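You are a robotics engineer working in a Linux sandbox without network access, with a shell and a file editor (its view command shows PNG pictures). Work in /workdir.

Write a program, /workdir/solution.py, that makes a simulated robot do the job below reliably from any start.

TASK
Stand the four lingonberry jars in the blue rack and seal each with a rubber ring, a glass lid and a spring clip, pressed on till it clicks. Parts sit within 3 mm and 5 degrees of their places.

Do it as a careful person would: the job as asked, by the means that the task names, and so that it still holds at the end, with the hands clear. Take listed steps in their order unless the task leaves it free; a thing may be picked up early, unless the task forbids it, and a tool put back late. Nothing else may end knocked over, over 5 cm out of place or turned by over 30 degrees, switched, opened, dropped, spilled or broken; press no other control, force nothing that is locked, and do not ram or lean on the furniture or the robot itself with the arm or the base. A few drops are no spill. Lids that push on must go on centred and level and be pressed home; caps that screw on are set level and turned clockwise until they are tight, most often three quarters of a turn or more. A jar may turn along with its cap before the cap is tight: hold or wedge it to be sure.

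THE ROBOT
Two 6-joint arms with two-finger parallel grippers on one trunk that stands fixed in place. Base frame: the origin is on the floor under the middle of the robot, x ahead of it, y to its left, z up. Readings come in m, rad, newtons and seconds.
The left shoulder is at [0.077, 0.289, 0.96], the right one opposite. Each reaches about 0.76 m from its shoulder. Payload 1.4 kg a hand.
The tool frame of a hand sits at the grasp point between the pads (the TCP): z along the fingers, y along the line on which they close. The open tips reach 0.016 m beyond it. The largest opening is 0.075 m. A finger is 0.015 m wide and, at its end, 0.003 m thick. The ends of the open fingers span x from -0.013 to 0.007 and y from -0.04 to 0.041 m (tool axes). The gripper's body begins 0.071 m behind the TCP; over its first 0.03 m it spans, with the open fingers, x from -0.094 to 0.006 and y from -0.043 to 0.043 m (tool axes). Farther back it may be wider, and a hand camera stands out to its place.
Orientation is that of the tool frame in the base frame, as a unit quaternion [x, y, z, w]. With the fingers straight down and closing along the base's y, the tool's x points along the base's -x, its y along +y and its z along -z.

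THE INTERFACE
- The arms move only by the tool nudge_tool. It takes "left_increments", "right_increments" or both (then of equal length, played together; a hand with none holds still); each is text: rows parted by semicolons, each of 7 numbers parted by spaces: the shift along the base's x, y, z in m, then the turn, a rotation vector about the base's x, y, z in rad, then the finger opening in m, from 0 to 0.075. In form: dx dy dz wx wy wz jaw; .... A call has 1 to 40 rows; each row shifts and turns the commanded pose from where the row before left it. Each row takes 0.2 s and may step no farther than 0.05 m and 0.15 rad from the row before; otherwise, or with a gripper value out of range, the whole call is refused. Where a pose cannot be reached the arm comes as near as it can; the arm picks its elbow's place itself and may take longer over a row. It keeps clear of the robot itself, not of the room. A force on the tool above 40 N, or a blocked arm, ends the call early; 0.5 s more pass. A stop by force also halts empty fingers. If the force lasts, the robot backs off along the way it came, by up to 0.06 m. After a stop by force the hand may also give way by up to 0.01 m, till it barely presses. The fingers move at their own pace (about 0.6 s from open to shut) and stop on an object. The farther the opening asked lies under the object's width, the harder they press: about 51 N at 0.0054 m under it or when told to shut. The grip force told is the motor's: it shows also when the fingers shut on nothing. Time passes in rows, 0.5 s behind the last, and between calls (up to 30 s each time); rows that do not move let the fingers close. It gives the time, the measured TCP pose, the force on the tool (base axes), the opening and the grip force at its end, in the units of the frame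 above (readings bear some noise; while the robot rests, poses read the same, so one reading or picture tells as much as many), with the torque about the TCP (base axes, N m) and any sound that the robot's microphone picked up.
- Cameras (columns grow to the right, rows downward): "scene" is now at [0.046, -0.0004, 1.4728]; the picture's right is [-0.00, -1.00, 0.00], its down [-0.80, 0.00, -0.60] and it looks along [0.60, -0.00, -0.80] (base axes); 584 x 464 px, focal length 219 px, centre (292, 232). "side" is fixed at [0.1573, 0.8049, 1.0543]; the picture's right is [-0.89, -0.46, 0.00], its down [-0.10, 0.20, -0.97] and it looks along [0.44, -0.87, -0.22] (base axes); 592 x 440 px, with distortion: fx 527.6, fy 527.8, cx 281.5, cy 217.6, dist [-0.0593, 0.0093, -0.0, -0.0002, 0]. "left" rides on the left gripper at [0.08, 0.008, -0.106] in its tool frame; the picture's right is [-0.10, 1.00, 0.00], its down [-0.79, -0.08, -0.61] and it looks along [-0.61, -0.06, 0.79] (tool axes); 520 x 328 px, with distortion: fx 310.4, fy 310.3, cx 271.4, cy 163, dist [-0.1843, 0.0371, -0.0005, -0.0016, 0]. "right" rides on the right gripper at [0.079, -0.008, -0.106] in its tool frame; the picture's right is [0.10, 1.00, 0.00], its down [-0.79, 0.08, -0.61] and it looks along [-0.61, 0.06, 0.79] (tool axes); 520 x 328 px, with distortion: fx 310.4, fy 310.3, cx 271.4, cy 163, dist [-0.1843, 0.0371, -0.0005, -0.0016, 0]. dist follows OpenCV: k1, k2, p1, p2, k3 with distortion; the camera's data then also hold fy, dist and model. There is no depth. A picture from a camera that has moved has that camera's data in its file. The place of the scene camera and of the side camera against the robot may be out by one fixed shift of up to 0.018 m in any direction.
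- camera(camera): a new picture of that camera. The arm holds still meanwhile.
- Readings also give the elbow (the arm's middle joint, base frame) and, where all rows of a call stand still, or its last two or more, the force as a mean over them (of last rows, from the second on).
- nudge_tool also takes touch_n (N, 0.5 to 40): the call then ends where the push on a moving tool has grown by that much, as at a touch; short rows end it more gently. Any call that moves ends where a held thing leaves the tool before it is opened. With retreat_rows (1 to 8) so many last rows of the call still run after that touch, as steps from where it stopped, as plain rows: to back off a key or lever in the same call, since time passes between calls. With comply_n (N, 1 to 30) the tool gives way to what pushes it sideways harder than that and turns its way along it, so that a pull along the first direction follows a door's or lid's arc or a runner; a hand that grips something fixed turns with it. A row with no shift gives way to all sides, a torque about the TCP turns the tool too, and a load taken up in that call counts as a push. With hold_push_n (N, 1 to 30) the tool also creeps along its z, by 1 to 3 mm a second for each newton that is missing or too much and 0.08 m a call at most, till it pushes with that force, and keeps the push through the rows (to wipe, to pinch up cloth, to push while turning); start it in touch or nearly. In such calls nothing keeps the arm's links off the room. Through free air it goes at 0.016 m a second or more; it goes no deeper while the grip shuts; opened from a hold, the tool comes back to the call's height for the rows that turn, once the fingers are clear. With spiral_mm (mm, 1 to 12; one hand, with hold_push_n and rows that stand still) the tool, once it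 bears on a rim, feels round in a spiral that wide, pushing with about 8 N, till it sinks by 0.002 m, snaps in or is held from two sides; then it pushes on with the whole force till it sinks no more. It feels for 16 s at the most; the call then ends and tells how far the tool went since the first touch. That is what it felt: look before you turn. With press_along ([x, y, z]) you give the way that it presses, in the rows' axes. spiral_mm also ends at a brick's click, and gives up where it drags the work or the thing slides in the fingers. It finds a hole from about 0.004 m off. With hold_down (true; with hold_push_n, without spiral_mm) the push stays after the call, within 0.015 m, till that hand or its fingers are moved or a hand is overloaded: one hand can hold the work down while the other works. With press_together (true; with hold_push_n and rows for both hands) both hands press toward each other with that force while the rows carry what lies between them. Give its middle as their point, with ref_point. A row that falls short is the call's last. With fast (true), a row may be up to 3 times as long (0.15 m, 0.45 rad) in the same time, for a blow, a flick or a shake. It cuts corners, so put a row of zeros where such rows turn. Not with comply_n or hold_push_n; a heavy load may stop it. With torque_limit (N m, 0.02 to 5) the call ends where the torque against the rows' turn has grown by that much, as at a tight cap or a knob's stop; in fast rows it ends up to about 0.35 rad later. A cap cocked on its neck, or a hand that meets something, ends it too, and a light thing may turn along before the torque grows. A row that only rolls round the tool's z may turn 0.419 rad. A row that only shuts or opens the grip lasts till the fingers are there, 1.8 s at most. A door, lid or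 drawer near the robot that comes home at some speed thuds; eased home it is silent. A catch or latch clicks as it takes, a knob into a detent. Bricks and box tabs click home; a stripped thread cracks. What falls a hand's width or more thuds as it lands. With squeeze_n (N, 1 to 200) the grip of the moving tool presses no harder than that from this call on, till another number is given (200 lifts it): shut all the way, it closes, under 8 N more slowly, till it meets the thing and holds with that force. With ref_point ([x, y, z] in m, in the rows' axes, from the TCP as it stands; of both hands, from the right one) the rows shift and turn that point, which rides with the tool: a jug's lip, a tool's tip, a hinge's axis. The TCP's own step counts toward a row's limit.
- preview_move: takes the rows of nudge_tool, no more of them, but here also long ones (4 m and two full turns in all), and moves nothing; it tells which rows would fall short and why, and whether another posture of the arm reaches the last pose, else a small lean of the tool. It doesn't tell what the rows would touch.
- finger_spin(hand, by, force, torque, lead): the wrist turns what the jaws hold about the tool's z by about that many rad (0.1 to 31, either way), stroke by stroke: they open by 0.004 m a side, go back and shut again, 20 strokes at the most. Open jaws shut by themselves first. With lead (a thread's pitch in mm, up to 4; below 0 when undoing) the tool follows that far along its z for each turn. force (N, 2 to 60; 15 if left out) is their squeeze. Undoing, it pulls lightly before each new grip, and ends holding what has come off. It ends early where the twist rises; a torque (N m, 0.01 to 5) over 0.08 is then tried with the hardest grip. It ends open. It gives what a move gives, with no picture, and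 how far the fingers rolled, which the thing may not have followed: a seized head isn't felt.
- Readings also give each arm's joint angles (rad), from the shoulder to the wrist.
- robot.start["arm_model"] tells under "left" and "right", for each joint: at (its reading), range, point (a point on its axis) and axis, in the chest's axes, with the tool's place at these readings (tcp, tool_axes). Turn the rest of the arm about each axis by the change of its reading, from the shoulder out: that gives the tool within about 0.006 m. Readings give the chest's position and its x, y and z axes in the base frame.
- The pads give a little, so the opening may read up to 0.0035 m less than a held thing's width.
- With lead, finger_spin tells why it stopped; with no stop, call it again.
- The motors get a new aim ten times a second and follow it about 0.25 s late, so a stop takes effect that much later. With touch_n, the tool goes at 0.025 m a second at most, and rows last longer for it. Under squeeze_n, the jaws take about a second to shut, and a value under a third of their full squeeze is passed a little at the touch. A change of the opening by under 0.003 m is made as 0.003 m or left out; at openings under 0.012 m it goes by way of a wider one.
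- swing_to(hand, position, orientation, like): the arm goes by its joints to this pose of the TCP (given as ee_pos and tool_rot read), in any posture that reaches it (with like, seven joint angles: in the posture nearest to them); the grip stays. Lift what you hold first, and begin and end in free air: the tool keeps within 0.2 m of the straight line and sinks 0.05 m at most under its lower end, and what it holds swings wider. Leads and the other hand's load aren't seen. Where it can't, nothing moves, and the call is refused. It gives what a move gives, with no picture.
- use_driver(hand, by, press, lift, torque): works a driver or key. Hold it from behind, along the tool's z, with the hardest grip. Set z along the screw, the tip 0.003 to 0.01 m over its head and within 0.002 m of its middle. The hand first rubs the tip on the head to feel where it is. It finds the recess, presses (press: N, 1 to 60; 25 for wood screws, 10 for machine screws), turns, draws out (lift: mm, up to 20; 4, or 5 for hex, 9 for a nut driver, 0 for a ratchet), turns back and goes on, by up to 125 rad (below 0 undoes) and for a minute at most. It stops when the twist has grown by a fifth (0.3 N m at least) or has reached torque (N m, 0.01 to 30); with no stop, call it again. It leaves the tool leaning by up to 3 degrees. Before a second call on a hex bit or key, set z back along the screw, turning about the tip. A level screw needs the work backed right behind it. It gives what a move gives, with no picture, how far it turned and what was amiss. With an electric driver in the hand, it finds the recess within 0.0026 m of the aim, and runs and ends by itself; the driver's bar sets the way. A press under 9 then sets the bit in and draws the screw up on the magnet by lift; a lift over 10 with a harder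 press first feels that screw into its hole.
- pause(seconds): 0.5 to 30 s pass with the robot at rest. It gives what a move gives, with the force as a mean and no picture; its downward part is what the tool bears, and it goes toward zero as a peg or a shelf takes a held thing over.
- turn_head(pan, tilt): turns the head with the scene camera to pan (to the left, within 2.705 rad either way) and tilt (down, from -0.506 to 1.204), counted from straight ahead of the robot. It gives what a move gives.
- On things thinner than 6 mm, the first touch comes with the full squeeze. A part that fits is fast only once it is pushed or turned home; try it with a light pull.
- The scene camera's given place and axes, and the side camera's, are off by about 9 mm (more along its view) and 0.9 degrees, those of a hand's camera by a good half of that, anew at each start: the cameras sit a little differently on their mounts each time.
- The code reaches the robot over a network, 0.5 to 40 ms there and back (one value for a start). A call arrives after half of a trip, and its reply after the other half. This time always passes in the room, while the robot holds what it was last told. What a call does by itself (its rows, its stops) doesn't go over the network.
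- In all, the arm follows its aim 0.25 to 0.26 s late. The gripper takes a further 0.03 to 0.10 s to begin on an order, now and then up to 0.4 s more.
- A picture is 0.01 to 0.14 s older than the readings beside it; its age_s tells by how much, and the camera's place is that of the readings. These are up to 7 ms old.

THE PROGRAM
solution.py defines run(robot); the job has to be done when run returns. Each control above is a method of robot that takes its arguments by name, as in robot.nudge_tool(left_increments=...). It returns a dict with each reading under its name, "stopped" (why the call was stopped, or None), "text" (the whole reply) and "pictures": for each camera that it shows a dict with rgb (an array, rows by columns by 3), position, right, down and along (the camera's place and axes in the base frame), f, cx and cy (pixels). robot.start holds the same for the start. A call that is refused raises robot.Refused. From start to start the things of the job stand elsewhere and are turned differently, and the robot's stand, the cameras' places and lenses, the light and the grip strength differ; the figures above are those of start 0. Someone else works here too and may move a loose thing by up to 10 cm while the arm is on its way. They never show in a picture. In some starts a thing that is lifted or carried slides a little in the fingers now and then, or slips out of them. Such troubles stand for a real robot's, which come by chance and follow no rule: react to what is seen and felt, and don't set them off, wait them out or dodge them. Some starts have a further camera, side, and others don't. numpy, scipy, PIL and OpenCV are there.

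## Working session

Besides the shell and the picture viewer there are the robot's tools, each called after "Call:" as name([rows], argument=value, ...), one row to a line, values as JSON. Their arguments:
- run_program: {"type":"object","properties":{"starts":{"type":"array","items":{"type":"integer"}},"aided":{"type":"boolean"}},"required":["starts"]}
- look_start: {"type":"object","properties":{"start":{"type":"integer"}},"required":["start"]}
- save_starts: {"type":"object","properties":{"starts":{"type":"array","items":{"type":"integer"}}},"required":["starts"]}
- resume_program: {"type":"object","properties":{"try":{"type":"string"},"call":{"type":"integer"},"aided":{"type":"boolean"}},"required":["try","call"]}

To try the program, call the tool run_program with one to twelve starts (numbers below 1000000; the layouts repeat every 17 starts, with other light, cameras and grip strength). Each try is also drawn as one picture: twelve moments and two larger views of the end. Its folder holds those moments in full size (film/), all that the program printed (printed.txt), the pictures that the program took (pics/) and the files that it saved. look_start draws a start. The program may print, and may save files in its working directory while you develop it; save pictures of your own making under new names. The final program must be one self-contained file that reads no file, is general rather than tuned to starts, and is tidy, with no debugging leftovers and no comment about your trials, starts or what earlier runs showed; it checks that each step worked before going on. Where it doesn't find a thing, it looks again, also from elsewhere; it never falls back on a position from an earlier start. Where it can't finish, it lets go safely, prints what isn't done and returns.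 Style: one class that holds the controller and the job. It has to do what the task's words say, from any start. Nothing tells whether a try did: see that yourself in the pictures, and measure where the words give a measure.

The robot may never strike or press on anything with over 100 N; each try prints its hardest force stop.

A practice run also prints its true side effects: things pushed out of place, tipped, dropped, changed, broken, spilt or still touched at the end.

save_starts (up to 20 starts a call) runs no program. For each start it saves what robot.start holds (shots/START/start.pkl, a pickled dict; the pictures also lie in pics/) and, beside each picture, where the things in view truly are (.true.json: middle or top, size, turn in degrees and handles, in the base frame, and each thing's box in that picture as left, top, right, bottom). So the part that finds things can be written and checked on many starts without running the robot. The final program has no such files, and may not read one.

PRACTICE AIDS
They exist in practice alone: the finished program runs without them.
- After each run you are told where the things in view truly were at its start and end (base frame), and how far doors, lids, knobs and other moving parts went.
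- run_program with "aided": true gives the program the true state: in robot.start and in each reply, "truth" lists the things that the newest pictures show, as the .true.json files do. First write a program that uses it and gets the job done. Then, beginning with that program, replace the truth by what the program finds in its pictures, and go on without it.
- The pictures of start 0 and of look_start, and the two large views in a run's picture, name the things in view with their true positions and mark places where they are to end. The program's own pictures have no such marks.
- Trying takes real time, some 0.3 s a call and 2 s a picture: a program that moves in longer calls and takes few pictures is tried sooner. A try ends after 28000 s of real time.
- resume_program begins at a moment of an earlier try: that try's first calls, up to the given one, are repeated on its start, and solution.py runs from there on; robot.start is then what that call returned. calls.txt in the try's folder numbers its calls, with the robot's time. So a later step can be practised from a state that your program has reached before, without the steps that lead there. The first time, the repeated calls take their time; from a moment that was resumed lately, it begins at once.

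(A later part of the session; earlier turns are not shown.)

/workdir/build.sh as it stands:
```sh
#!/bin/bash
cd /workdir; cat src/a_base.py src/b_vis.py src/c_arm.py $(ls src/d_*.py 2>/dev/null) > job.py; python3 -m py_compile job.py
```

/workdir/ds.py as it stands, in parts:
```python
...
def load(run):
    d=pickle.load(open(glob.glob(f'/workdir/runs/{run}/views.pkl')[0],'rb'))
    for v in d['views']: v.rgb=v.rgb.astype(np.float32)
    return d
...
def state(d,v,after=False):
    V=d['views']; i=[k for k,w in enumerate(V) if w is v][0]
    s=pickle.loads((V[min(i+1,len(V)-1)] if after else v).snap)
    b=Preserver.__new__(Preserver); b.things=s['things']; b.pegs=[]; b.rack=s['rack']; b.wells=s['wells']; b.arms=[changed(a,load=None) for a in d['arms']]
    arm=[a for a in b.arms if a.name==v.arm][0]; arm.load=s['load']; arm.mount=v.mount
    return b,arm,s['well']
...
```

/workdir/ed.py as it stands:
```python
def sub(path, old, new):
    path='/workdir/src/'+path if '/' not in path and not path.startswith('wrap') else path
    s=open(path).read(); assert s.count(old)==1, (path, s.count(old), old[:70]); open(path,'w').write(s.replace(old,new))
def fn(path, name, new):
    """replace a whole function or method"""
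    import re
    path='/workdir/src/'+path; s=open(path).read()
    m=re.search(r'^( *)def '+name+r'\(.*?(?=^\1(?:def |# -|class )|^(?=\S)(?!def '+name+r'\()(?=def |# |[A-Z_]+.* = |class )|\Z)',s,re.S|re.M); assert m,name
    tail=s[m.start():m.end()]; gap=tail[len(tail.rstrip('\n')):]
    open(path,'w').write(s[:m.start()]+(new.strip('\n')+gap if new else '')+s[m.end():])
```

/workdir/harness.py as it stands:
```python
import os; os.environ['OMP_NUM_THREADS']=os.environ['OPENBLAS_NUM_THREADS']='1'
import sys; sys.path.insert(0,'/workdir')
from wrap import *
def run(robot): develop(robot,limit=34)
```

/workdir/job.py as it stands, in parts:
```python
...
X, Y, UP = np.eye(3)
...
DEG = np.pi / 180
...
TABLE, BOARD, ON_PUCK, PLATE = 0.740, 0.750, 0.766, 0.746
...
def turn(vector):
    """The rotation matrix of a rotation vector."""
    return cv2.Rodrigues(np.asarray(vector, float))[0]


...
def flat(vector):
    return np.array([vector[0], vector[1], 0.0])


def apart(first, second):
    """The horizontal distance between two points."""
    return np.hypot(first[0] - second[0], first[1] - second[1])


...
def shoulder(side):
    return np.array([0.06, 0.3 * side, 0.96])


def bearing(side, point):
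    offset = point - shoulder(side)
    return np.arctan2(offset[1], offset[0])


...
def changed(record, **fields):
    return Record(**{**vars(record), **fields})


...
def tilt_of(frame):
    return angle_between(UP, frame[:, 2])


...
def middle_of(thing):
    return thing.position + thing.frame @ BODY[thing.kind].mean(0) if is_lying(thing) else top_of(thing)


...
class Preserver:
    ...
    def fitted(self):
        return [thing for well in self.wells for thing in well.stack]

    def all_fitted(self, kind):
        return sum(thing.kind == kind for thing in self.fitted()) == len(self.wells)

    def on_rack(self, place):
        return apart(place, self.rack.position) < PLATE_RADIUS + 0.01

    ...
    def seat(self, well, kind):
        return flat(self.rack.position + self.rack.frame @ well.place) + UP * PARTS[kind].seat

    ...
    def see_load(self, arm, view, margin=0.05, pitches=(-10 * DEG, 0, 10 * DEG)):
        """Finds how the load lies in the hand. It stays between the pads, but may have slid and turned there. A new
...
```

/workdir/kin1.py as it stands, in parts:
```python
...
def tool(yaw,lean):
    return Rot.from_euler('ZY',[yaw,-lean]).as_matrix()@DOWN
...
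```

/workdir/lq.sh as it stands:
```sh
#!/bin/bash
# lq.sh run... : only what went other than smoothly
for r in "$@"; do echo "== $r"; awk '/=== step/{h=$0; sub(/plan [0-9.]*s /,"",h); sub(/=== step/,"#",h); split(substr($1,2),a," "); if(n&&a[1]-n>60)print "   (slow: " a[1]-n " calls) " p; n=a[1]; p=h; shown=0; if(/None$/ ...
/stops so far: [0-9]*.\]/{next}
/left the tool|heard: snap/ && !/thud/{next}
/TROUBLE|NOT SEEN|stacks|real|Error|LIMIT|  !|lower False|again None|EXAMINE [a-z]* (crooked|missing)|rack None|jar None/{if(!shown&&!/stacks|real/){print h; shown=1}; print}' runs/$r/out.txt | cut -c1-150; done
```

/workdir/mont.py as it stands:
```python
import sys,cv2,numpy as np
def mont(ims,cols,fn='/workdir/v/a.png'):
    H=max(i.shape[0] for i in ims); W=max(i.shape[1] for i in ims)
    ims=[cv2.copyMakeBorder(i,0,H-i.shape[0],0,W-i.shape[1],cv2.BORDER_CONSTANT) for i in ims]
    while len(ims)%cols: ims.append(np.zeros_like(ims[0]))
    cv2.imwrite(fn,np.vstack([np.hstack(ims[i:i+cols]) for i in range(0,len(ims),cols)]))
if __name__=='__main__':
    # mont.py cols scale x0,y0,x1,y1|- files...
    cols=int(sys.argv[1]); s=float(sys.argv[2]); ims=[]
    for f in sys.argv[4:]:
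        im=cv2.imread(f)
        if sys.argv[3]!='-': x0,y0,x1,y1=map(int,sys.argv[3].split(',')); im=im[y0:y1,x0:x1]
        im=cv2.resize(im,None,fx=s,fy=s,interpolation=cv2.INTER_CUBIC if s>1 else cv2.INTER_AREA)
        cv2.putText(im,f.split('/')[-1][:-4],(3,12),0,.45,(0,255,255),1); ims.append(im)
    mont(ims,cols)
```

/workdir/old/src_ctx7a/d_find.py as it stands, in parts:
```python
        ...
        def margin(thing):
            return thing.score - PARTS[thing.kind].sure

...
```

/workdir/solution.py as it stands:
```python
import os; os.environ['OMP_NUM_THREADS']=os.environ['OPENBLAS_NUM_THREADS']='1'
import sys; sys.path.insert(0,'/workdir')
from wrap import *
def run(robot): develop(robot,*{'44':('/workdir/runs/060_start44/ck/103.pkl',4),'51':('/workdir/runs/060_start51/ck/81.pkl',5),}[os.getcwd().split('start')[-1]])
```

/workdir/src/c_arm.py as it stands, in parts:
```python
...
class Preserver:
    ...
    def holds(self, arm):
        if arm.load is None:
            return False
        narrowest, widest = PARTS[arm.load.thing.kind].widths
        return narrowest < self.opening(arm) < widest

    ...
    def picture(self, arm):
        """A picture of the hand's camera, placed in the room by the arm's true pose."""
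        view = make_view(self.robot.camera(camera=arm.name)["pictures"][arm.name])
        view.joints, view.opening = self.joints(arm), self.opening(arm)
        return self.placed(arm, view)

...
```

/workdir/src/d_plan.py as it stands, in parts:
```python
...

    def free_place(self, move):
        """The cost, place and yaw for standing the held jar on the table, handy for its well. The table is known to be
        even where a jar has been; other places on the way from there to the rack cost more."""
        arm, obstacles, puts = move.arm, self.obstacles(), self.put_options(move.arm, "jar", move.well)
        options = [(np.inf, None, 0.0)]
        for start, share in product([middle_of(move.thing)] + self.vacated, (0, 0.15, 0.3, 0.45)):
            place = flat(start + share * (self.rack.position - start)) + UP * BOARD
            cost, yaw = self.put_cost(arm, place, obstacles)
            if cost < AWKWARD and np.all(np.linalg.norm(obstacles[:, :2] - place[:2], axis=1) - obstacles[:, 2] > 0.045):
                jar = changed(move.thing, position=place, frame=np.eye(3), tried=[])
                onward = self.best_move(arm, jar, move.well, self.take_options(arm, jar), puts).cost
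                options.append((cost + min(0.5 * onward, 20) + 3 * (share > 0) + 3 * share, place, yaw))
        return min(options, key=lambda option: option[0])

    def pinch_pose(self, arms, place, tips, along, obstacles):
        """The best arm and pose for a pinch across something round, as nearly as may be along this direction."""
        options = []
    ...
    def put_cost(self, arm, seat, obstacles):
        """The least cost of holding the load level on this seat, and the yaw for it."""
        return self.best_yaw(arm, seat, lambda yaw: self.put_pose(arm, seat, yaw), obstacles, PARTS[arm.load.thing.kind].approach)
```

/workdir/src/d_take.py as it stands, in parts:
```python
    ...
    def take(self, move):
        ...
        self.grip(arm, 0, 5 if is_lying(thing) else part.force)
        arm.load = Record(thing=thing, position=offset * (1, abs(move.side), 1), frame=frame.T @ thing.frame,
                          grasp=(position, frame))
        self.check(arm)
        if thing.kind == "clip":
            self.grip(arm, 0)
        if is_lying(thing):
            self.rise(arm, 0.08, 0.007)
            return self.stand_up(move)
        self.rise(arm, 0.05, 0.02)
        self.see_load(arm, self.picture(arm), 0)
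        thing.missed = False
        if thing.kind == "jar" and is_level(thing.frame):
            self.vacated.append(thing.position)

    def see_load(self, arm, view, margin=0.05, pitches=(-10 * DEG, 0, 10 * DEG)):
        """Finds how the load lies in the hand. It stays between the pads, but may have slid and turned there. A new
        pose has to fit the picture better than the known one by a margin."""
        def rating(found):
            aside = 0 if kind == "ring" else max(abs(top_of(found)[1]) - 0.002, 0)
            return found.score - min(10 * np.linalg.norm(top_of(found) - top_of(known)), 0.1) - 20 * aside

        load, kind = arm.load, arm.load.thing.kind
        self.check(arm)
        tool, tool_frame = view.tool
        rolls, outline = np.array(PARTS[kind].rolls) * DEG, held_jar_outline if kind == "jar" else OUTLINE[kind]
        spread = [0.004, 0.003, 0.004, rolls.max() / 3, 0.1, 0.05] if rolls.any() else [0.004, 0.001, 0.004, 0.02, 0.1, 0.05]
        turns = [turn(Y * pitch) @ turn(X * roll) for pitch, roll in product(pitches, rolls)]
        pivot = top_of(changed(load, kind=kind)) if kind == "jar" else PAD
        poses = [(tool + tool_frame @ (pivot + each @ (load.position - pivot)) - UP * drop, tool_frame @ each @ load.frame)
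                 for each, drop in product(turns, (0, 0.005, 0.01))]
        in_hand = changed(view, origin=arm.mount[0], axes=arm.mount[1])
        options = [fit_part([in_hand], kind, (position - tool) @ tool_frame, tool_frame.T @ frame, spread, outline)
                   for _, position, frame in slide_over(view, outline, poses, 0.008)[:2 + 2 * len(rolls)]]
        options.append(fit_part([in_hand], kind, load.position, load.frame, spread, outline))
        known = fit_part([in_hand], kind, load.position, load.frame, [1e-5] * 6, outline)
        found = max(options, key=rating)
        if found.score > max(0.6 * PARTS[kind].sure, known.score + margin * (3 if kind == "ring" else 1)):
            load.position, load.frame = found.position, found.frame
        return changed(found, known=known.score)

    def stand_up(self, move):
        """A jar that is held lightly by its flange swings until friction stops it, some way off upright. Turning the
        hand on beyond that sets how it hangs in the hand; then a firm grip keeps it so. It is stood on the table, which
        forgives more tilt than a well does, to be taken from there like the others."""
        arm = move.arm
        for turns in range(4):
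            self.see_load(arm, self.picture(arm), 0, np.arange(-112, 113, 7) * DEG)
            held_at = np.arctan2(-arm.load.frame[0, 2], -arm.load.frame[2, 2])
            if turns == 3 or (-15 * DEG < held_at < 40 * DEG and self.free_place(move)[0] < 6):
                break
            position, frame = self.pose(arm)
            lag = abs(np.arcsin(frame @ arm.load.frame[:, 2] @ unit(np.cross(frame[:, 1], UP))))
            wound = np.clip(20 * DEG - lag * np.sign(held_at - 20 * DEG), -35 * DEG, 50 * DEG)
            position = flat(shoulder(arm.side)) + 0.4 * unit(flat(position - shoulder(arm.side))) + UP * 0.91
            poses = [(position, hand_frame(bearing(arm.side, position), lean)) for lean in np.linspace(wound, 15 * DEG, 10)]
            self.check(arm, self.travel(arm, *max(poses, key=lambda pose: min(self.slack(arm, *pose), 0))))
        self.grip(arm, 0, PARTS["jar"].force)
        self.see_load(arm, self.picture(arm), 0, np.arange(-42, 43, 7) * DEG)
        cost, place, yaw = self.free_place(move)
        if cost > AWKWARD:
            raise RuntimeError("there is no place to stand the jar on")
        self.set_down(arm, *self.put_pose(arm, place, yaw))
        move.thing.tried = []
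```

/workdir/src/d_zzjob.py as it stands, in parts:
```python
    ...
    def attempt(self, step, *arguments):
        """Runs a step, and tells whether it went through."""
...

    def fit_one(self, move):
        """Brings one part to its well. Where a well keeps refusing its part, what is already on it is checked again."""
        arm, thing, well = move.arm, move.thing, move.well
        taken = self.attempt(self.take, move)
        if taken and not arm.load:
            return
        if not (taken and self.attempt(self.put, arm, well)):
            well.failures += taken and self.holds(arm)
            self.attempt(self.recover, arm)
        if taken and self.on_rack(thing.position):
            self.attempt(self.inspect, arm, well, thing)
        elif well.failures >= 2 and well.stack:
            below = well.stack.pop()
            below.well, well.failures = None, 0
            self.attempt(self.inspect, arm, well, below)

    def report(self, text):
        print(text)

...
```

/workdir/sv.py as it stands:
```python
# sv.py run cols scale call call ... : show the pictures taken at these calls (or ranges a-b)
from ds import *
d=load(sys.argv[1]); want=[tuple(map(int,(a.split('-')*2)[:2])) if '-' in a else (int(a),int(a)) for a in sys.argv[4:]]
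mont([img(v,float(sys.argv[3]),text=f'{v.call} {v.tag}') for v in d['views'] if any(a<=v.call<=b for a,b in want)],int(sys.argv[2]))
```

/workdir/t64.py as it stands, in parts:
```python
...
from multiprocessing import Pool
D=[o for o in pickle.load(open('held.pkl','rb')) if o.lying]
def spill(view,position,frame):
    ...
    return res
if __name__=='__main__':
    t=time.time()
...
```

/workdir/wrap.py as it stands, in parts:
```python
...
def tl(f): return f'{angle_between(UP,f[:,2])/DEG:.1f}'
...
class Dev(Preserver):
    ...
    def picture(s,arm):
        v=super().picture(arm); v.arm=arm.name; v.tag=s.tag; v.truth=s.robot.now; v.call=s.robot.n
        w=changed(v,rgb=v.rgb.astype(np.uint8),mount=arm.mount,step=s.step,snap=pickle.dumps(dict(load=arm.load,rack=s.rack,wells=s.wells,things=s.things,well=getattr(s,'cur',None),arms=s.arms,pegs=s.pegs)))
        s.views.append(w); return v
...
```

```bash
cd /workdir && awk -F'[][ ]' '($2>=129)' runs/061_start44/out.txt | cut -c1-200; echo; awk '/step 4/,0' runs/062_start51/out.txt | cut -c1-200; python3 sv.py 062_start51 5 0.6 $(awk '/step 4/{gsub(/\[/,"",$1); print $1}' runs/062_start51/out.txt)-205
```

```text
[130 236s]  jar ('(0.9 -1.1 0.3)', 0.53)
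[130 236s]  EXAMINE jar seated tilt 0.0 0.57 (-0.0 -0.0 0.9) truth (0.784, 0, '(0.0 0.0)')
[130 236s] === step 4 jar known 1 plan 0.8s right [ 0.389 -0.574  0.768] tilt 85.4 cost 0.4 lean 15 yaw 0 side 0
[133 242s]  seen [ 0.3906 -0.5783  0.763 ] tilt 87.3 score 0.82 ([0.391, -0.613, 0.768], 88)
[136 247s]  again (2.5 10.7 0.0)
[138 252s]  in err (1.6 -2.8 4.6)
[142 258s]  load (5.6 -1.1 53.8) d (-52.3 -1.1 53.5) pitch 11.2 roll 1.0 score 0.80/0.03 w 0.0564
[142 258s]  free place (np.float64(0.21249999999999622), array([ 0.3955, -0.604 ,  0.75  ]), np.float64(-0.7361353428393748)) 1 0.4s
[144 261s]  load (5.6 -1.1 53.8) d (0.1 -0.1 -0.0) pitch 11.2 roll 1.1 score 0.81/0.81 w 0.0563
[144 261s]  free place (np.float64(0.21249999999999622), array([ 0.3955, -0.604 ,  0.75  ]), np.float64(-0.7361353428393748)) 1 0.3s
[153 279s]  SET DOWN jar [ 0.396 -0.606  0.748] tilt 0.6 lean 11 calls 9
[153 279s] === step 5 jar known 1 plan 0.4s right [ 0.396 -0.606  0.748] tilt 0.6 cost 0.4 lean 15 yaw -42 side 0
[153 279s] LIMIT
[153 279s] stacks [1, 1, 0, 1]
[153 279s] real 122

[133 243s] === step 4 jar known 1 plan 1.0s left [0.645 0.323 0.763] tilt 87.3 cost 5.3 lean 15 yaw 0 side 0
[137 252s]  seen [0.6544 0.3244 0.7582] tilt 89.0 score 0.62 ([0.678, 0.33, 0.768], 87)
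[141 260s]  again (5.6 1.3 0.0)
[143 265s]  in err (3.0 0.2 4.4)
[147 271s]  load (51.0 8.9 32.5) d (3.2 8.9 64.6) pitch 63.3 roll -9.3 score 0.54/0.06 w 0.0573
[149 275s]  load (11.4 8.2 65.3) d (-39.7 -0.7 32.8) pitch 13.3 roll -7.3 score 0.61/0.17 w 0.0573
[149 275s]  free place (inf, None, 0.0) 2 0.2s
[151 279s]  load (10.7 7.9 61.9) d (-0.6 -0.3 -3.3) pitch 6.5 roll -7.2 score 0.73/0.65 w 0.0573
[151 279s]  free place (inf, None, 0.0) 2 0.2s
[153 283s]  load (24.0 6.9 59.6) d (13.3 -0.9 -2.4) pitch 20.9 roll -6.6 score 0.78/0.52 w 0.0573
[155 285s]  load (24.0 6.9 59.5) d (0.0 -0.1 -0.1) pitch 20.9 roll -6.6 score 0.80/0.80 w 0.0570
[155 285s]  free place (inf, None, 0.0) 2 0.1s
[155 285s] TROUBLE there is no place to stand the jar on
[166 307s]  SET DOWN jar [0.743 0.33  0.768] tilt 28.1 lean 42 calls 11
[166 307s] === step 5 jar known 1 plan 0.3s left [0.743 0.33  0.768] tilt 28.1 cost 1.9 lean 25 yaw 18 side 0
[169 313s]  seen [0.7065 0.3207 0.7394] tilt 0.1 score 0.33 ([0.7, 0.335, 0.776], 0)
[172 317s]  seen [0.6965 0.3193 0.7396] tilt 0.1 score 0.49 ([0.7, 0.335, 0.776], 0)
[176 324s]  again (14.0 2.9 0.0)
[178 330s]  in err (0.3 -1.2 2.8)
[182 334s]  load (40.3 0.5 56.2) d (-1.0 0.5 2.2) pitch 40.1 roll -0.5 score 0.76/0.51 w 0.0570
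[185 340s]  load (40.3 0.5 56.2) d (-0.1 0.2 -0.7) pitch 39.7 roll -0.5 score 0.61/0.60 w 0.0570
[185 340s]  rack ('(3.7 2.1 0.6)', 0.78, 74)
[190 351s]  load (40.3 0.5 56.2) d (0.2 0.2 -0.2) pitch 40.3 roll -0.5 score 0.57/0.56 w 0.0570
[190 351s]  rack None
[194 361s]  lower False load off seat (12.2 -9.2 14.0)
[197 364s]  load (40.3 0.5 56.2) d (0.5 0.2 -0.2) pitch 40.6 roll -0.7 score 0.57/0.56 w 0.0570
[197 364s]  rack None
[200 372s]  lower True load off seat (1.2 -3.9 0.6)
[205 379s]  jar ('(0.4 -3.9 -0.8)', 0.58)
[205 379s]  EXAMINE jar seated tilt 0.0 0.49 (0.0 0.0 0.6) truth (0.784, 0, '(0.0 0.0)')
[205 379s] === step 6 ring known 4 plan 2.6s left [0.552 0.125 0.766] tilt 2.5 cost 0.2 lean 15 yaw -20 side -1
[205 379s] LIMIT
[205 379s] stacks [1, 1, 1, 1]
[205 379s] real 318
```

View /workdir/v/a.png

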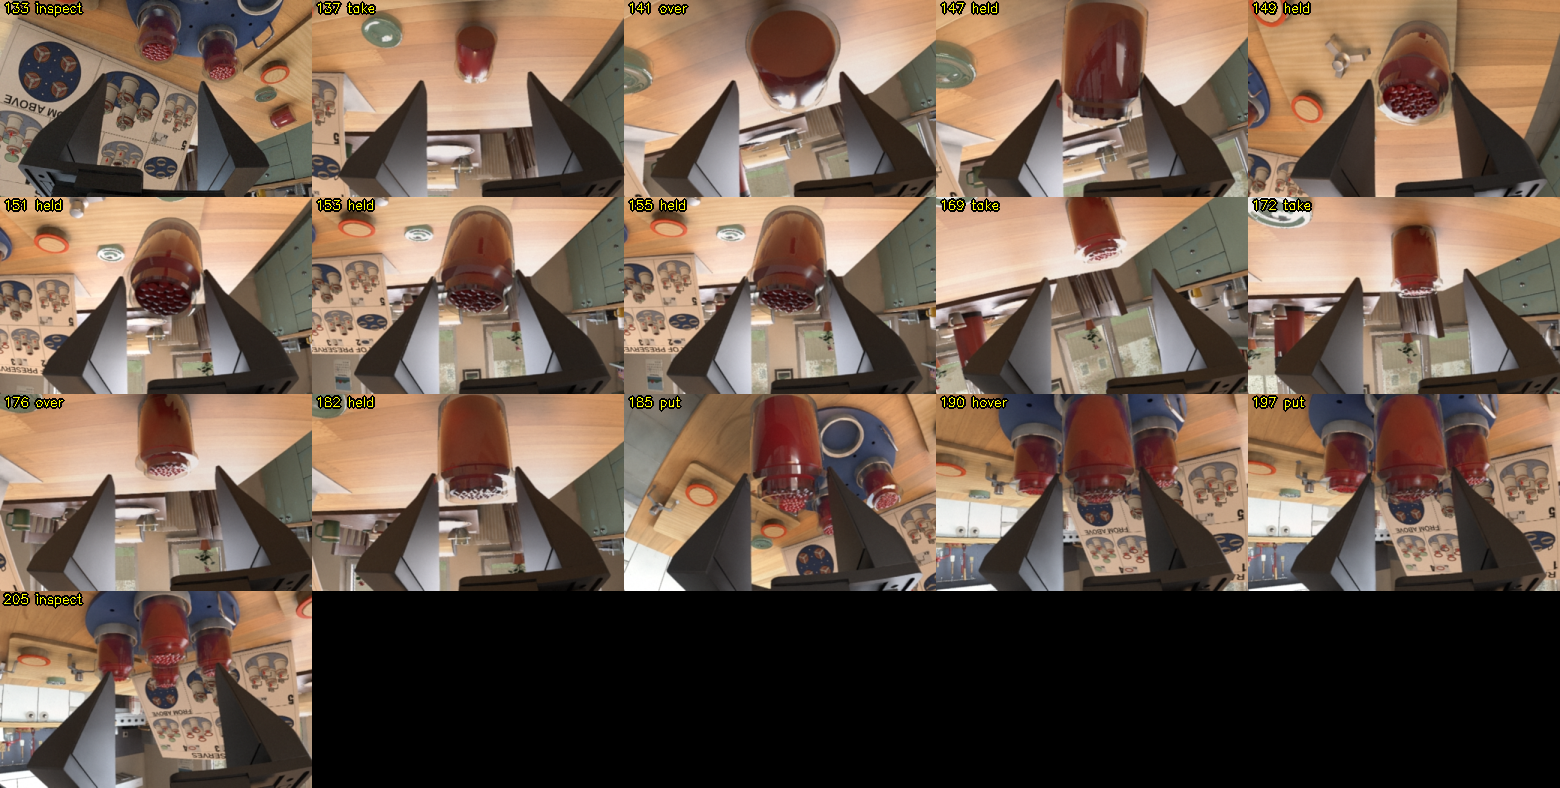

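```bash
cd /workdir && python3 - <<'E'
from ed import *
fn('d_plan.py','free_place','''    def free_place(self, move):
        """The cost, place and yaw for standing the held jar on the table, handy for its well. The table is known to be
        even where a jar has been; other places, nearer to the arm, may lie across a board's edge and cost more."""
        arm, origin, obstacles = move.arm, middle_of(move.thing), self.obstacles()
        nearer = [origin + turn(UP * bearing(arm.side, origin)) @ (-back, aside, 0)
                  for back, aside in product(np.arange(0, 0.25, 0.04), (-0.08, -0.04, 0, 0.04, 0.08))]
        options = [(np.inf, None, 0.0)]
        for place, doubt in [(place, 0) for place in [origin] + self.vacated] + [
                (place, 3 + 5 * apart(place, origin)) for place in nearer
                if min(origin[0], 0.38) <= place[0] <= origin[0] and abs(place[1]) <= max(abs(origin[1]), 0.45)]:
            if np.all(np.linalg.norm(obstacles[:, :2] - place[:2], axis=1) - obstacles[:, 2] > 0.04):
                place = flat(place) + UP * BOARD
                cost, yaw = self.put_cost(arm, place, obstacles)
                options.append((cost + doubt + (max(apart(place, shoulder(arm.side)) - 0.5, 0) / 0.05) ** 2, place, yaw))
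        return min(options, key=lambda option: option[0])
''')
sub('d_plan.py','''    def free_place(self, move):
        """The cost, place and yaw for standing the held jar on the table, handy for its well. The table is known to be
        even where a jar has been; other places, nearer to the arm, may lie across a board's edge and cost more."""
        arm, origin, obstacles = move.arm, middle_of(move.thing), self.obstacles()
''','''    def free_place(self, arm):
        """The cost, place and yaw for standing the load on the table within easy reach. The table is known to be even
        where the load or a jar has been; other places may lie across a board's edge, and cost more."""
        origin, obstacles = middle_of(arm.load.thing), self.obstacles()
''')
sub('d_take.py','''    def stand_up(self, move):''','''    def stand_up(self, arm):''')
sub('d_take.py','''        arm = move.arm
        for turns''','''        jar = arm.load.thing
        for turns''')
sub('d_take.py','self.free_place(move)[0] < 6','self.free_place(arm)[0] < 8')
sub('d_take.py','cost, place, yaw = self.free_place(move)','cost, place, yaw = self.free_place(arm)')
sub('d_take.py','move.thing.tried = []','jar.tried = []')
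sub('d_take.py','return self.stand_up(move)','return self.stand_up(arm)')
E
./build.sh; cat > t65.py <<'E'
from ds import *
d=load('062_start51')
for v in d['views']:
    if v.call in(149,151,153):
        b,arm,well=state(d,v,True); b.pegs=pickle.loads(v.snap)['pegs']; b.vacated=[]
        arm.load.thing=[t for t in b.things if t.kind=='jar' and t.well is None][0]
        t=time.time(); print(b.free_place(arm),time.time()-t)
E
python3 t65.py; grep -n "" runs/060_start44/out.txt | awk -F'[][ ]' '($2>146)' | grep -v " load \| rack (" | cut -d: -f2- | cut -c1-170 | head -120
```

```text
(np.float64(3.700203786597138), array([0.5756, 0.3144, 0.75  ]), np.float64(0.02796665396952363)) 0.07278323173522949
(np.float64(3.8246211251235325), array([0.5368, 0.2733, 0.75  ]), np.float64(-0.05590024040540261)) 0.0821382999420166
(np.float64(3.700203786597138), array([0.5756, 0.3144, 0.75  ]), np.float64(0.02796665396952363)) 0.05771827697753906
[149 265s]  survey {'jar': 4, 'ring': 4, 'lid': 4, 'clip': 4}
[149 265s] === step 4 jar known 2 plan 0.7s right [ 0.528 -0.158  0.745] tilt 1.9 cost 0.1 lean 15 yaw 17 side 0
[152 272s]  seen [ 0.5242 -0.153   0.7499] tilt 0.0 score 0.51 ([0.534, -0.149, 0.791], 37)
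[155 278s]  again (-0.7 -0.7 0.0)
[156 282s]  in err (1.6 1.3 2.5)
[177 317s]  jar None
[177 317s]  EXAMINE jar missing tilt 0.0 0.51 (0.0 0.0 -0.1) truth (0.777, 179, '(0.0 0.0)')
[183 325s]  jar None
[183 325s]  EXAMINE jar missing tilt 0.0 0.51 (3.1 -4.6 -0.1) truth (0.777, 179, '(0.0 0.0)')
[186 328s]  survey {'jar': 3, 'ring': 4, 'lid': 4, 'clip': 4}
[189 335s]  survey {'jar': 3, 'ring': 4, 'lid': 4, 'clip': 4}
[192 341s]  survey {'jar': 3, 'ring': 4, 'lid': 4, 'clip': 4}
[192 341s] === step 5 jar known 1 plan 0.6s right [ 0.622 -0.498  0.74 ] tilt 13.6 cost 4.0 lean 45 yaw -19 side 0
[195 351s]  seen [ 0.6382 -0.5013  0.7398] tilt 0.0 score 0.61 ([0.632, -0.501, 0.776], 0)
[198 356s]  again (0.4 0.9 0.0)
[199 359s]  in err (0.3 -0.7 1.6)
[220 396s]  jar ('(1.1 0.1 -1.0)', 0.51)
[220 396s]  EXAMINE jar seated tilt 0.0 0.61 (0.0 0.0 0.5) truth (0.784, 0, '(0.0 0.0)')
[220 396s] === step 6 jar known 0 plan 0.3s None
[223 400s]  survey {'jar': 3, 'ring': 4, 'lid': 4, 'clip': 4}
[226 405s]  survey {'jar': 4, 'ring': 4, 'lid': 4, 'clip': 4}
[226 405s] === step 7 jar known 1 plan 0.4s right [ 0.567 -0.231  0.745] tilt 14.4 cost 2.1 lean 30 yaw 23 side 0
[229 415s]  seen [ 0.5729 -0.2318  0.7416] tilt 13.0 score 0.59 ([0.573, -0.232, 0.777], 179)
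[232 420s]  again (0.9 -2.0 0.0)
[234 424s]  in err (0.6 1.5 3.7)
[254 458s]  jar ('(1.8 -0.6 0.2)', 0.44)
[254 458s]  EXAMINE jar seated tilt 0.0 0.59 (-0.0 -0.0 1.1) truth (0.788, 165, '(0.0 0.0)')
[254 458s] === step 8 ring known 4 plan 2.6s right [ 0.559 -0.3    0.766] tilt 2.0 cost 0.7 lean 25 yaw 0 side -1
[257 465s]  seen [ 0.5632 -0.2978  0.7652] tilt 0.3 score 0.91 ([0.56, -0.3, 0.767], 0)
[259 472s]  in err (-0.4 -0.2 0.2)
[263 477s]  pinch 0.0568 4.3
[264 479s]   ! right ['stopped in row 4 (right hand): the held thing left the tool; the commanded pose is now the measured one']
[265 480s]   ! right ['stopped in row 4 (right hand): the held thing left the tool; the commanded pose is now the measured one']
[271 489s]  seen [ 0.5703 -0.2927  0.7627] tilt 30.9 score 0.98 ([0.566, -0.293, 0.766], 31)
[274 494s]  seen [ 0.57   -0.2914  0.7635] tilt 31.1 score 0.97 ([0.566, -0.293, 0.766], 31)
[276 497s]  again (-0.4 0.7 0.0)
[277 500s]  in err (-0.1 0.0 3.5)
[284 509s]  jar None
[292 531s]  jar None
[300 554s]  jar None
[304 562s] TROUBLE the place for the ring can't be seen
[310 580s] === step 9 ring known 4 plan 2.8s right [0.387 0.107 0.766] tilt 2.0 cost 0.1 lean 15 yaw 51 side -1
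[313 589s]  seen [0.3949 0.1063 0.766 ] tilt 0.1 score 0.88 ([0.391, 0.099, 0.767], 0)
[316 596s]  in err (1.1 2.0 1.6)
[320 601s]  pinch 0.0568 4.7
[321 602s]   ! right ['stopped in row 6 (right hand): the held thing left the tool; the commanded pose is now the measured one']
[328 612s]  seen [0.3898 0.1119 0.7654] tilt 30.6 score 0.97 ([0.386, 0.107, 0.766], 32)
[330 616s]  again (-0.1 -0.3 0.0)
[331 619s]  in err (0.1 0.3 3.6)
[338 627s]  jar ('(0.5 -0.8 0.2)', 0.65)
[342 634s]  jar ('(0.5 0.9 0.8)', 0.69)
[350 648s]  EXAMINE ring crooked tilt 9.4 0.93 (0.5 -0.2 3.0) truth (0.818, 9, '(1.0 -1.0)')
[350 648s]  PINCH
[353 653s]  jar ('(0.3 -0.9 0.3)', 0.67)
[354 656s]  in err (0.2 -0.1 1.0)
[361 666s]  EXAMINE ring seated tilt 0.9 0.87 (1.0 -3.0 -1.6) truth (0.813, 0, '(0.0 0.0)')
[361 666s] === step 10 ring known 3 plan 1.8s right [ 0.57  -0.29   0.763] tilt 0.0 cost 0.8 lean 25 yaw 16 side -1
[364 672s]  seen [ 0.571  -0.2926  0.7631] tilt 31.3 score 0.96 ([0.568, -0.294, 0.766], 32)
[367 678s]  seen [ 0.5725 -0.2924  0.7638] tilt 31.0 score 0.97 ([0.568, -0.294, 0.766], 32)
[369 682s]  again (-0.4 0.4 0.0)
[370 685s]  in err (2.0 0.7 3.2)
[377 695s]  jar None
[385 716s]  jar None
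[393 738s]  jar None
[397 746s] TROUBLE the place for the ring can't be seen
[409 772s]  jar None
[409 772s]  EXAMINE jar missing tilt 0.0 0.59 (2.1 0.6 0.0) truth (0.788, 165, '(0.0 0.0)')
[412 775s]  survey {'jar': 3, 'ring': 4, 'lid': 4, 'clip': 4}
[415 781s]  survey {'jar': 3, 'ring': 4, 'lid': 4, 'clip': 4}
[418 786s]  survey {'jar': 3, 'ring': 4, 'lid': 4, 'clip': 4}
[418 786s] === step 11 ring known 3 plan 1.5s right [ 0.389 -0.298  0.766] tilt 2.6 cost 0.0 lean 10 yaw 0 side -1
[421 794s]  seen [ 0.3921 -0.2989  0.7651] tilt 0.2 score 0.92 ([0.39, -0.3, 0.767], 0)
[423 801s]  in err (-0.5 -0.6 0.3)
[425 803s]  pinch 0.0568 2.9
[426 805s]   ! right ['stopped in row 6 (right hand): the held thing left the tool; the commanded pose is now the measured one']
[433 814s]  seen [ 0.3927 -0.2928  0.7625] tilt 31.9 score 0.98 ([0.388, -0.294, 0.766], 32)
[436 818s]  again (0.4 -0.4 0.0)
[437 821s]  in err (0.4 0.9 2.7)
[444 829s]  jar ('(1.4 0.4 -0.2)', 0.66)
[447 833s]  jar ('(1.1 -0.2 0.4)', 0.65)
[454 844s]  EXAMINE ring seated tilt 0.5 0.97 (0.8 -1.7 -1.8) truth (0.813, 0, '(0.0 0.0)')
[454 844s] === step 12 ring known 2 plan 0.7s left [0.556 0.104 0.766] tilt 2.2 cost 0.2 lean 15 yaw -7 side -1
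[458 854s]  seen [0.5625 0.0969 0.7649] tilt 0.2 score 0.94 ([0.562, 0.095, 0.767], 0)
[462 864s]  in err (-0.5 -0.3 -0.5)
[464 866s]  pinch 0.0568 1.4
[472 877s]  seen [0.5627 0.1041 0.7622] tilt 30.8 score 0.97 ([0.56, 0.102, 0.766], 32)
[475 882s]  again (0.5 -1.7 0.0)
[476 885s]  in err (1.5 -0.5 3.8)
[483 906s]  jar ('(1.8 0.4 0.5)', 0.72)
[488 915s]  jar ('(2.4 -0.7 0.9)', 0.62)
[496 928s]  EXAMINE ring crooked tilt 12.0 0.97 (-1.3 -0.8 6.0) truth (0.819, 12, '(-4.0 0.0)')
[496 928s]  PINCH
[501 938s]  jar ('(2.5 -0.9 0.9)', 0.63)
[502 942s]  in err (-4.6 6.3 -13.7)
[502 942s] TROUBLE something is in the fingers' way
[502 942s] === step 13 ring known 2 plan 0.6s right [ 0.451 -0.039  0.818] tilt 12.0 cost 0.2 lean 10 yaw 64 side -1
[506 954s]  seen [ 0.453  -0.039   0.8165] tilt 12.1 score 0.93 ([0.448, -0.041, 0.819], 12)
[508 957s]  again (-0.5 0.8 0.0)
[509 961s]  in err (2.4 1.4 7.2)
[510 962s] TROUBLE the ring is not in the hand
[512 964s] === step 14 ring known 2 plan 0.7s left [ 0.453 -0.038  0.817] tilt 12.1 cost 0.3 lean 15 yaw -71 side 1
[516 975s]  seen [ 0.4558 -0.0353  0.8116] tilt 0.8 score 0.84 ([0.451, -0.04, 0.813], 0)
[519 979s]  seen [ 0.4545 -0.037   0.812 ] tilt 0.5 score 0.82 ([0.451, -0.04, 0.813], 0)
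[523 988s]  again (0.5 0.2 0.0)
[524 991s]  in err (-5.5 5.8 13.7)
[524 991s] TROUBLE something is in the fingers' way
[526 993s] === step 15 ring known 2 plan 0.5s right [ 0.455 -0.037  0.812] tilt 0.5 cost 0.7 lean 10 yaw 34 side -1
[530 1004s]  seen [ 0.4555 -0.0385  0.8115] tilt 1.0 score 0.83 ([0.453, -0.042, 0.813], 0)
[532 1007s]  again (1.7 0.1 0.0)
[533 1010s]  in err (-2.8 -0.8 14.7)
[533 1010s] TROUBLE something is in the fingers' way
[535 1012s] === step 16 ring known 2 plan 0.6s left [ 0.457 -0.038  0.811] tilt 1.0 cost 1.1 lean 15 yaw -70 side -1
[539 1023s]  seen [ 0.457  -0.0374  0.8116] tilt 0.5 score 0.81 ([0.453, -0.041, 0.813], 0)
[543 1031s]  again (-0.2 -0.4 0.0)
[544 1035s]  in err (-6.2 8.1 13.6)
[544 1035s] TROUBLE something is in the fingers' way
[546 1036s] === step 17 ring known 2 plan 0.5s left [ 0.457 -0.038  0.812] tilt 0.5 cost 1.3 lean 15 yaw -10 side 1
[549 1042s]  seen [ 0.4557 -0.0386  0.8118] tilt 0.2 score 0.77 ([0.453, -0.042, 0.813], 0)
[553 1050s]  again (-1.1 0.4 0.0)
[554 1054s]  in err (-5.3 2.2 13.5)
```

```bash
cd /workdir && grep -H "in err" runs/04[4-9]_*/out.txt runs/0[56]*/out.txt | sed 's/[()]//g' | awk '{z=$NF; y=$(NF-1); x=$(NF-2); if (z<-5 || x*x+y*y>50) print}' | sed 's#runs/##; s#/out.txt##' | head -40; python3 sv.py 060_start44 3 0.9 496-506; sed -n '496,504p' runs/060_start44/calls.txt
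```

```text
049_start24:[589 960s]  in err -6.4 4.0 -4.8
060_start44:[502 942s]  in err -4.6 6.3 -13.7
060_start44:[524 991s]  in err -5.5 5.8 13.7
060_start44:[544 1035s]  in err -6.2 8.1 13.6
060_start44:[577 1105s]  in err -7.1 6.6 12.4
060_start44:[616 1184s]  in err -9.0 8.3 12.6
496 928.6 s camera
497 931.2 s nudge_tool
498 933.7 s nudge_tool
499 936.1 s nudge_tool
500 938.5 s nudge_tool
501 938.6 s camera
502 942.2 s nudge_tool
503 947.4 s nudge_tool
504 951.5 s nudge_tool
```

View /workdir/v/a.png

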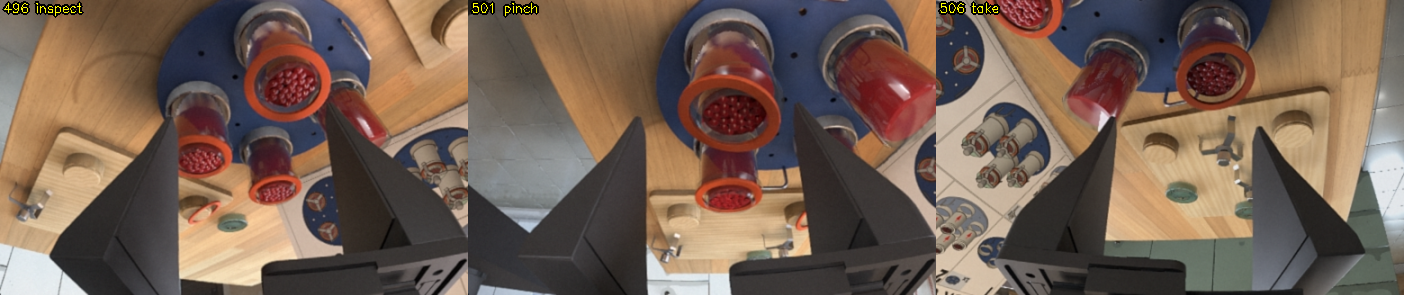

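```bash
cd /workdir && cat > t66.py <<'E'
from ds import *
from multiprocessing import Pool
D=[o for o in pickle.load(open('held.pkl','rb')) if not o.lying and o.view.tag=='held']
def f(o):
    v=o.view; v.rgb=v.rgb.astype(np.float32); b=Preserver.__new__(Preserver); b.check=lambda *a:None
    arm=Record(load=changed(o.load),mount=v.mount); p0=np.arctan2(-o.load.frame[0,2],-o.load.frame[2,2])/DEG
    r=b.see_load(arm,v,0,np.arange(-42,43,7)*DEG); l=arm.load
    return f"{o.run} {v.call} true {o.tilt} est {tl(v.tool[1]@l.frame)} pitch {p0:.0f}->{np.arctan2(-l.frame[0,2],-l.frame[2,2])/DEG:.0f} roll {l.frame[1,2]/DEG:.0f} sc {r.score:.2f}/{r.known:.2f}",r.score,abs(o.tilt-tilt_of(v.tool[1]@l.frame)/DEG)
if __name__=='__main__':
    t=time.time()
    with Pool(2) as p: R=p.map(f,D)
    print(len(R),time.time()-t,np.percentile([r[1] for r in R],[0,5,10,25,50,75]).round(2))
    for s,sc,e in R:
        if sc<.64 or e>4: print(s,'<<<' if e>4 else '')
E
python3 t66.py
```

```text
98 34.24455547332764 [0.55 0.66 0.68 0.72 0.76 0.78]
049_start24 496 true 2 est 2.0 pitch 46->46 roll 0 sc 0.60/0.59 
053_start41 109 true 1 est 1.6 pitch 10->11 roll -0 sc 0.59/0.37 
053_start43 146 true 18 est 9.3 pitch 30->37 roll 2 sc 0.68/0.35 <<<
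060_start44 238 true 177 est 8.0 pitch 30->23 roll 0 sc 0.55/0.33 <<<
060_start44 797 true 164 est 20.7 pitch 44->52 roll -0 sc 0.56/0.30 <<<
```

```bash
cd /workdir && python3 - <<'E'
from ed import *
sub('d_take.py','''        self.see_load(arm, self.picture(arm), 0)
        thing.missed = False
''','''        self.see_load(arm, self.picture(arm), 0, 42 if thing.kind == "jar" else 10)
        thing.missed = False
''')
sub('d_take.py','''    def see_load(self, arm, view, margin=0.05, pitches=(-10 * DEG, 0, 10 * DEG)):
        """Finds how the load lies in the hand. It stays between the pads, but may have slid and turned there. A new
        pose has to fit the picture better than the known one by a margin."""''','''    def see_load(self, arm, view, margin=0.05, swing=10):
        """Finds how the load lies in the hand. It stays between the pads, but may have slid there, and swung by so
        many degrees. A new pose has to fit the picture better than the known one by a margin."""''')
sub('d_take.py','''        turns = [turn(Y * pitch) @ turn(X * roll) for pitch, roll in product(pitches, rolls)]
''','''        pitches = np.linspace(-swing, swing, 2 * (swing // 7) + 1) * DEG
        turns = [turn(Y * pitch) @ turn(X * roll) for pitch, roll in product(pitches, rolls)]
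''')
sub('d_take.py','0, np.arange(-112, 113, 7) * DEG)','0, 112)')
sub('d_take.py','0, np.arange(-42, 43, 7) * DEG)','0, 42)')
fn('d_zzjob.py','fit_one','''    def fit_one(self, move):
        """Brings one part to its well. A part that stays on another part is checked where it lies. Where a well keeps
        refusing its part, what is already on it is checked again."""
        arm, thing, well = move.arm, move.thing, move.well
        taken = self.attempt(self.take, move)
        carried = taken and bool(arm.load)
        if not taken or (carried and not self.attempt(self.put, arm, well)):
            well.failures += carried and self.holds(arm)
            self.attempt(self.recover, arm)
        under = [each for each in self.wells if len(each.stack) == len(well.stack) and thing.position[2] > PLATE + 0.045
                 and apart(thing.position, self.seat(each, thing.kind)) < 0.025]
        if under or (carried and self.on_rack(thing.position)):
            self.attempt(self.inspect, arm, (under + [well])[0], thing)
        elif well.failures >= 2 and well.stack:
            below = well.stack.pop()
            below.well, well.failures = None, 0
            self.attempt(self.inspect, arm, well, below)
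''')
E
./build.sh; grep -n "def inspect" -A24 src/d_zzjob.py; ./lq.sh 060_start40 060_start42 060_start54 060_start58 | cut -c1-200
```

```text
24:    def inspect(self, arm, well, thing):
25-        """Checks a part that has come down on a well, and centres a crooked ring or lid. If it then sits right, it counts
26-        as fitted."""
27-        for pinches in range(5):
28-            state = "missing"
29-            if self.on_rack(arm.aim[0]):
30-                view = self.look_near(arm, arm.aim[0] + 0.03 * arm.aim[1][:, 2], arm.aim[1], points_of(thing))
31-                state = self.examine(arm, view, well, thing)
32-            if state == "missing":
33-                self.find_rack_again()
34-                view = self.look_at(arm, self.seat(well, "ring"), 0.23, 0, -10 * DEG, 0.9)
35-                state = self.examine(arm, view, well, thing) if view else state
36-            if state != "crooked" or thing.kind == "clip" or pinches == 4:
37-                break
38-            arm = self.centre(well, thing)
39-        if state == "seated":
40-            thing.well, thing.position = well, self.seat(well, thing.kind)
41-            well.stack.append(thing)
42-            self.things = [other for other in self.things if other.well or not self.all_fitted(other.kind)]
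43-        if state == "missing":
44-            thing.position, thing.frame = self.seat(well, thing.kind), np.eye(3)
45-            self.lose(thing)
46-
47-    def recover(self, arm):
48-        """Frees the hand after a move that went wrong. A part that has slipped out is looked for under the hand."""
== 060_start40
[107 190s] # 3 jar known 2 left [0.594 0.299 0.738] tilt 0.9 cost 0.7 lean 20 yaw -0 side 0
[120 216s] TROUBLE the jar is not in the hand
   (slow: 70 calls) [260 464s] # 8 ring known 2 right [ 0.478 -0.311  0.766] tilt 2.1 cost 0.0 lean 10 yaw -2 side -1
   (slow: 71 calls) [330 573s] # 9 ring known 1 right [ 0.303 -0.312  0.766] tilt 2.1 cost 0.2 lean 10 yaw -33 side -1
[478 814s] # 13 lid known 1 left [0.39  0.307 0.749] tilt 1.9 cost 0.0 lean 10 yaw 1 side 0
[500 855s]  lower False load off seat (0.8 -0.5 5.7)
[610 1044s] # 17 clip known 1 None
[610 1044s] # 17 clip known 1 None
[614 1053s]  NOT SEEN [0.7021 0.1467 0.739 ] tilt 32.3 score 0.61 ([0.389, -0.051, 0.826], 0)
[670 1164s] stacks [4, 4, 4, 4]
[670 1164s] real 1737
== 060_start42
[52 85s] # 1 jar known 4 left [0.466 0.395 0.747] tilt 0.8 cost 0.3 lean 10 yaw 13 side 0
[72 125s]  lower False load off seat (4.1 -2.8 13.7)
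[196 337s] # 6 ring known 3 right [ 0.273 -0.217  0.766] tilt 3.5 cost 0.1 lean 10 yaw 51 side 1
[233 397s]  EXAMINE ring crooked tilt 8.9 0.96 (1.9 -0.8 3.8) truth (0.818, 8, '(0.0 -1.0)')
[305 514s] # 8 ring known 1 left [0.273 0.187 0.766] tilt 3.6 cost 0.1 lean 10 yaw -58 side -1
[346 580s]  EXAMINE ring crooked tilt 10.6 0.93 (0.6 5.6 4.4) truth (0.818, 11, '(0.0 3.0)')
[386 650s] # 10 lid known 3 left [0.425 0.307 0.745] tilt 2.1 cost 0.0 lean 10 yaw 1 side 0
[405 684s]  lower False load off seat (2.0 -2.2 6.0)
[600 1025s] stacks [4, 4, 4, 4]
[600 1025s] real 1530
== 060_start54
[200 337s] # 6 ring known 3 left [ 0.264 -0.149  0.766] tilt 3.1 cost 0.0 lean 10 yaw -66 side -1
[237 396s]  EXAMINE ring crooked tilt 10.0 0.90 (3.5 -2.3 6.4) truth (0.818, 11, '(2.0 -2.0)')
[250 422s] # 7 ring known 2 right [ 0.432 -0.137  0.766] tilt 2.6 cost 0.0 lean 10 yaw 24 side -1
[290 485s]  EXAMINE ring crooked tilt 10.7 0.96 (1.5 1.7 2.3) truth (0.818, 10, '(1.0 -1.0)')
[303 507s] # 8 ring known 1 left [0.275 0.232 0.766] tilt 3.3 cost 0.2 lean 5 yaw -48 side -1
[345 576s]  EXAMINE ring crooked tilt 9.2 0.97 (1.2 3.0 1.3) truth (0.818, 10, '(0.0 1.0)')
[356 594s] # 9 lid known 4 left [0.36  0.469 0.744] tilt 4.7 cost 0.0 lean 10 yaw 29 side 0
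[365 612s] TROUBLE the lid is not in the hand
[426 716s] # 12 lid known 2 right [ 0.557 -0.237  0.734] tilt 6.4 cost 2.9 lean 25 yaw 7 side 0
[447 753s]  lower False load off seat (4.6 2.7 6.9)
[618 1048s] stacks [4, 4, 4, 4]
[618 1048s] real 1555
== 060_start58
[122 216s] # 3 jar known 2 left [0.403 0.419 0.749] tilt 0.9 cost 0.3 lean 10 yaw 19 side 0
[131 236s] TROUBLE the jar is not in the hand
[294 506s] # 8 ring known 2 right [ 0.562 -0.167  0.766] tilt 2.4 cost 0.4 lean 15 yaw 45 side -1
[354 605s]  EXAMINE ring crooked tilt 12.0 0.95 (-3.5 0.7 3.3) truth (0.819, 12, '(-2.0 -4.0)')
   (slow: 72 calls) [294 506s] # 8 ring known 2 right [ 0.562 -0.167  0.766] tilt 2.4 cost 0.4 lean 15 yaw 45 side -1
[650 1100s] stacks [4, 4, 4, 4]
[650 1100s] real 1625
```

```bash
cd /workdir && tail -3 runs/060_start51/out.txt | cut -c1-200; tail -3 runs/060_start51/calls.txt; ls -la runs/060_start51 | head -20; ls runs/060_start51/pics | wc -l; tail -3 runs/060_start44/out.txt | cut -c1-200;  tail -2 runs/060_start44/calls.txt; for r in runs/0[45]*; do [ -f $r/calls.txt ] && echo $r $(tail -1 $r/calls.txt); done | sort -k3 -n | tail -5; df -h /workdir | tail -1; free -g | head -2
```

```text
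[536 939s]  again (0.1 0.4 0.0)
[537 943s]  in err (0.7 -1.0 2.7)
[542 948s]  load (10.2 -0.1 49.1) d (-0.0 -0.1 0.1) pitch 10.6 roll -0.0 score 0.74/0.73 w 0.0144
543 950.4 s nudge_tool
544 952.8 s nudge_tool
545 952.8 s camera
total 1568
drwxr-xr-x  5 agent agent    4096 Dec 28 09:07 .
drwxr-xr-x 97 agent agent    4096 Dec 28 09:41 ..
-rw-r--r--  1 agent agent   11860 Jan  1  1970 calls.txt
drwxr-xr-x  2 agent agent    4096 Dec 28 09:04 ck
drwxr-xr-x  2 agent agent    4096 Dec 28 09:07 film
-rw-r--r--  1 agent agent 1542448 Jan  1  1970 film.png
-rw-r--r--  1 agent agent   14104 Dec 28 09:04 out.txt
drwxr-xr-x  2 agent agent   12288 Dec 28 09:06 pics
-rw-r--r--  1 agent agent       0 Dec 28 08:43 printed.txt
-rw-r--r--  1 agent agent     181 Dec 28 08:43 solution.py
262
[942 1808s] LIMIT
[942 1808s] stacks [4, 1, 4, 0]
[942 1808s] real 2663
941 1807.0 s nudge_tool
942 1808.1 s nudge_tool
runs/048_start22 747 1249.0 s nudge_tool
runs/053_start34 744 1317.8 s nudge_tool
runs/046_start8 790 1322.5 s nudge_tool
runs/044_start3 870 1470.8 s nudge_tool
runs/042_start2 931 1584.3 s nudge_tool
/dev/vda        252G   25G   57G  31% /
               total        used        free      shared  buff/cache   available
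Mem:               3           0           2           0           1           3
```

```bash
cd /workdir && (dmesg 2>/dev/null | tail -5); du -sh runs/060_start40/views.pkl; python3 - <<'E'
s=open('/workdir/wrap.py').read()
s=s.replace("arms=s.arms,pegs=s.pegs)))","arms=[changed(a,blank=None) for a in s.arms],pegs=s.pegs)))")
open('/workdir/wrap.py','w').write(s)
from ed import *
sub('d_zzjob.py','''            self.things = [other for other in self.things if other.well or not self.all_fitted(other.kind)]
''','''            self.things = self.fitted() + [other for other in self.things if not other.well and not self.all_fitted(other.kind)]
''')
E
./build.sh; cp harness.py solution.py
```

```text
684M	runs/060_start40/views.pkl
```

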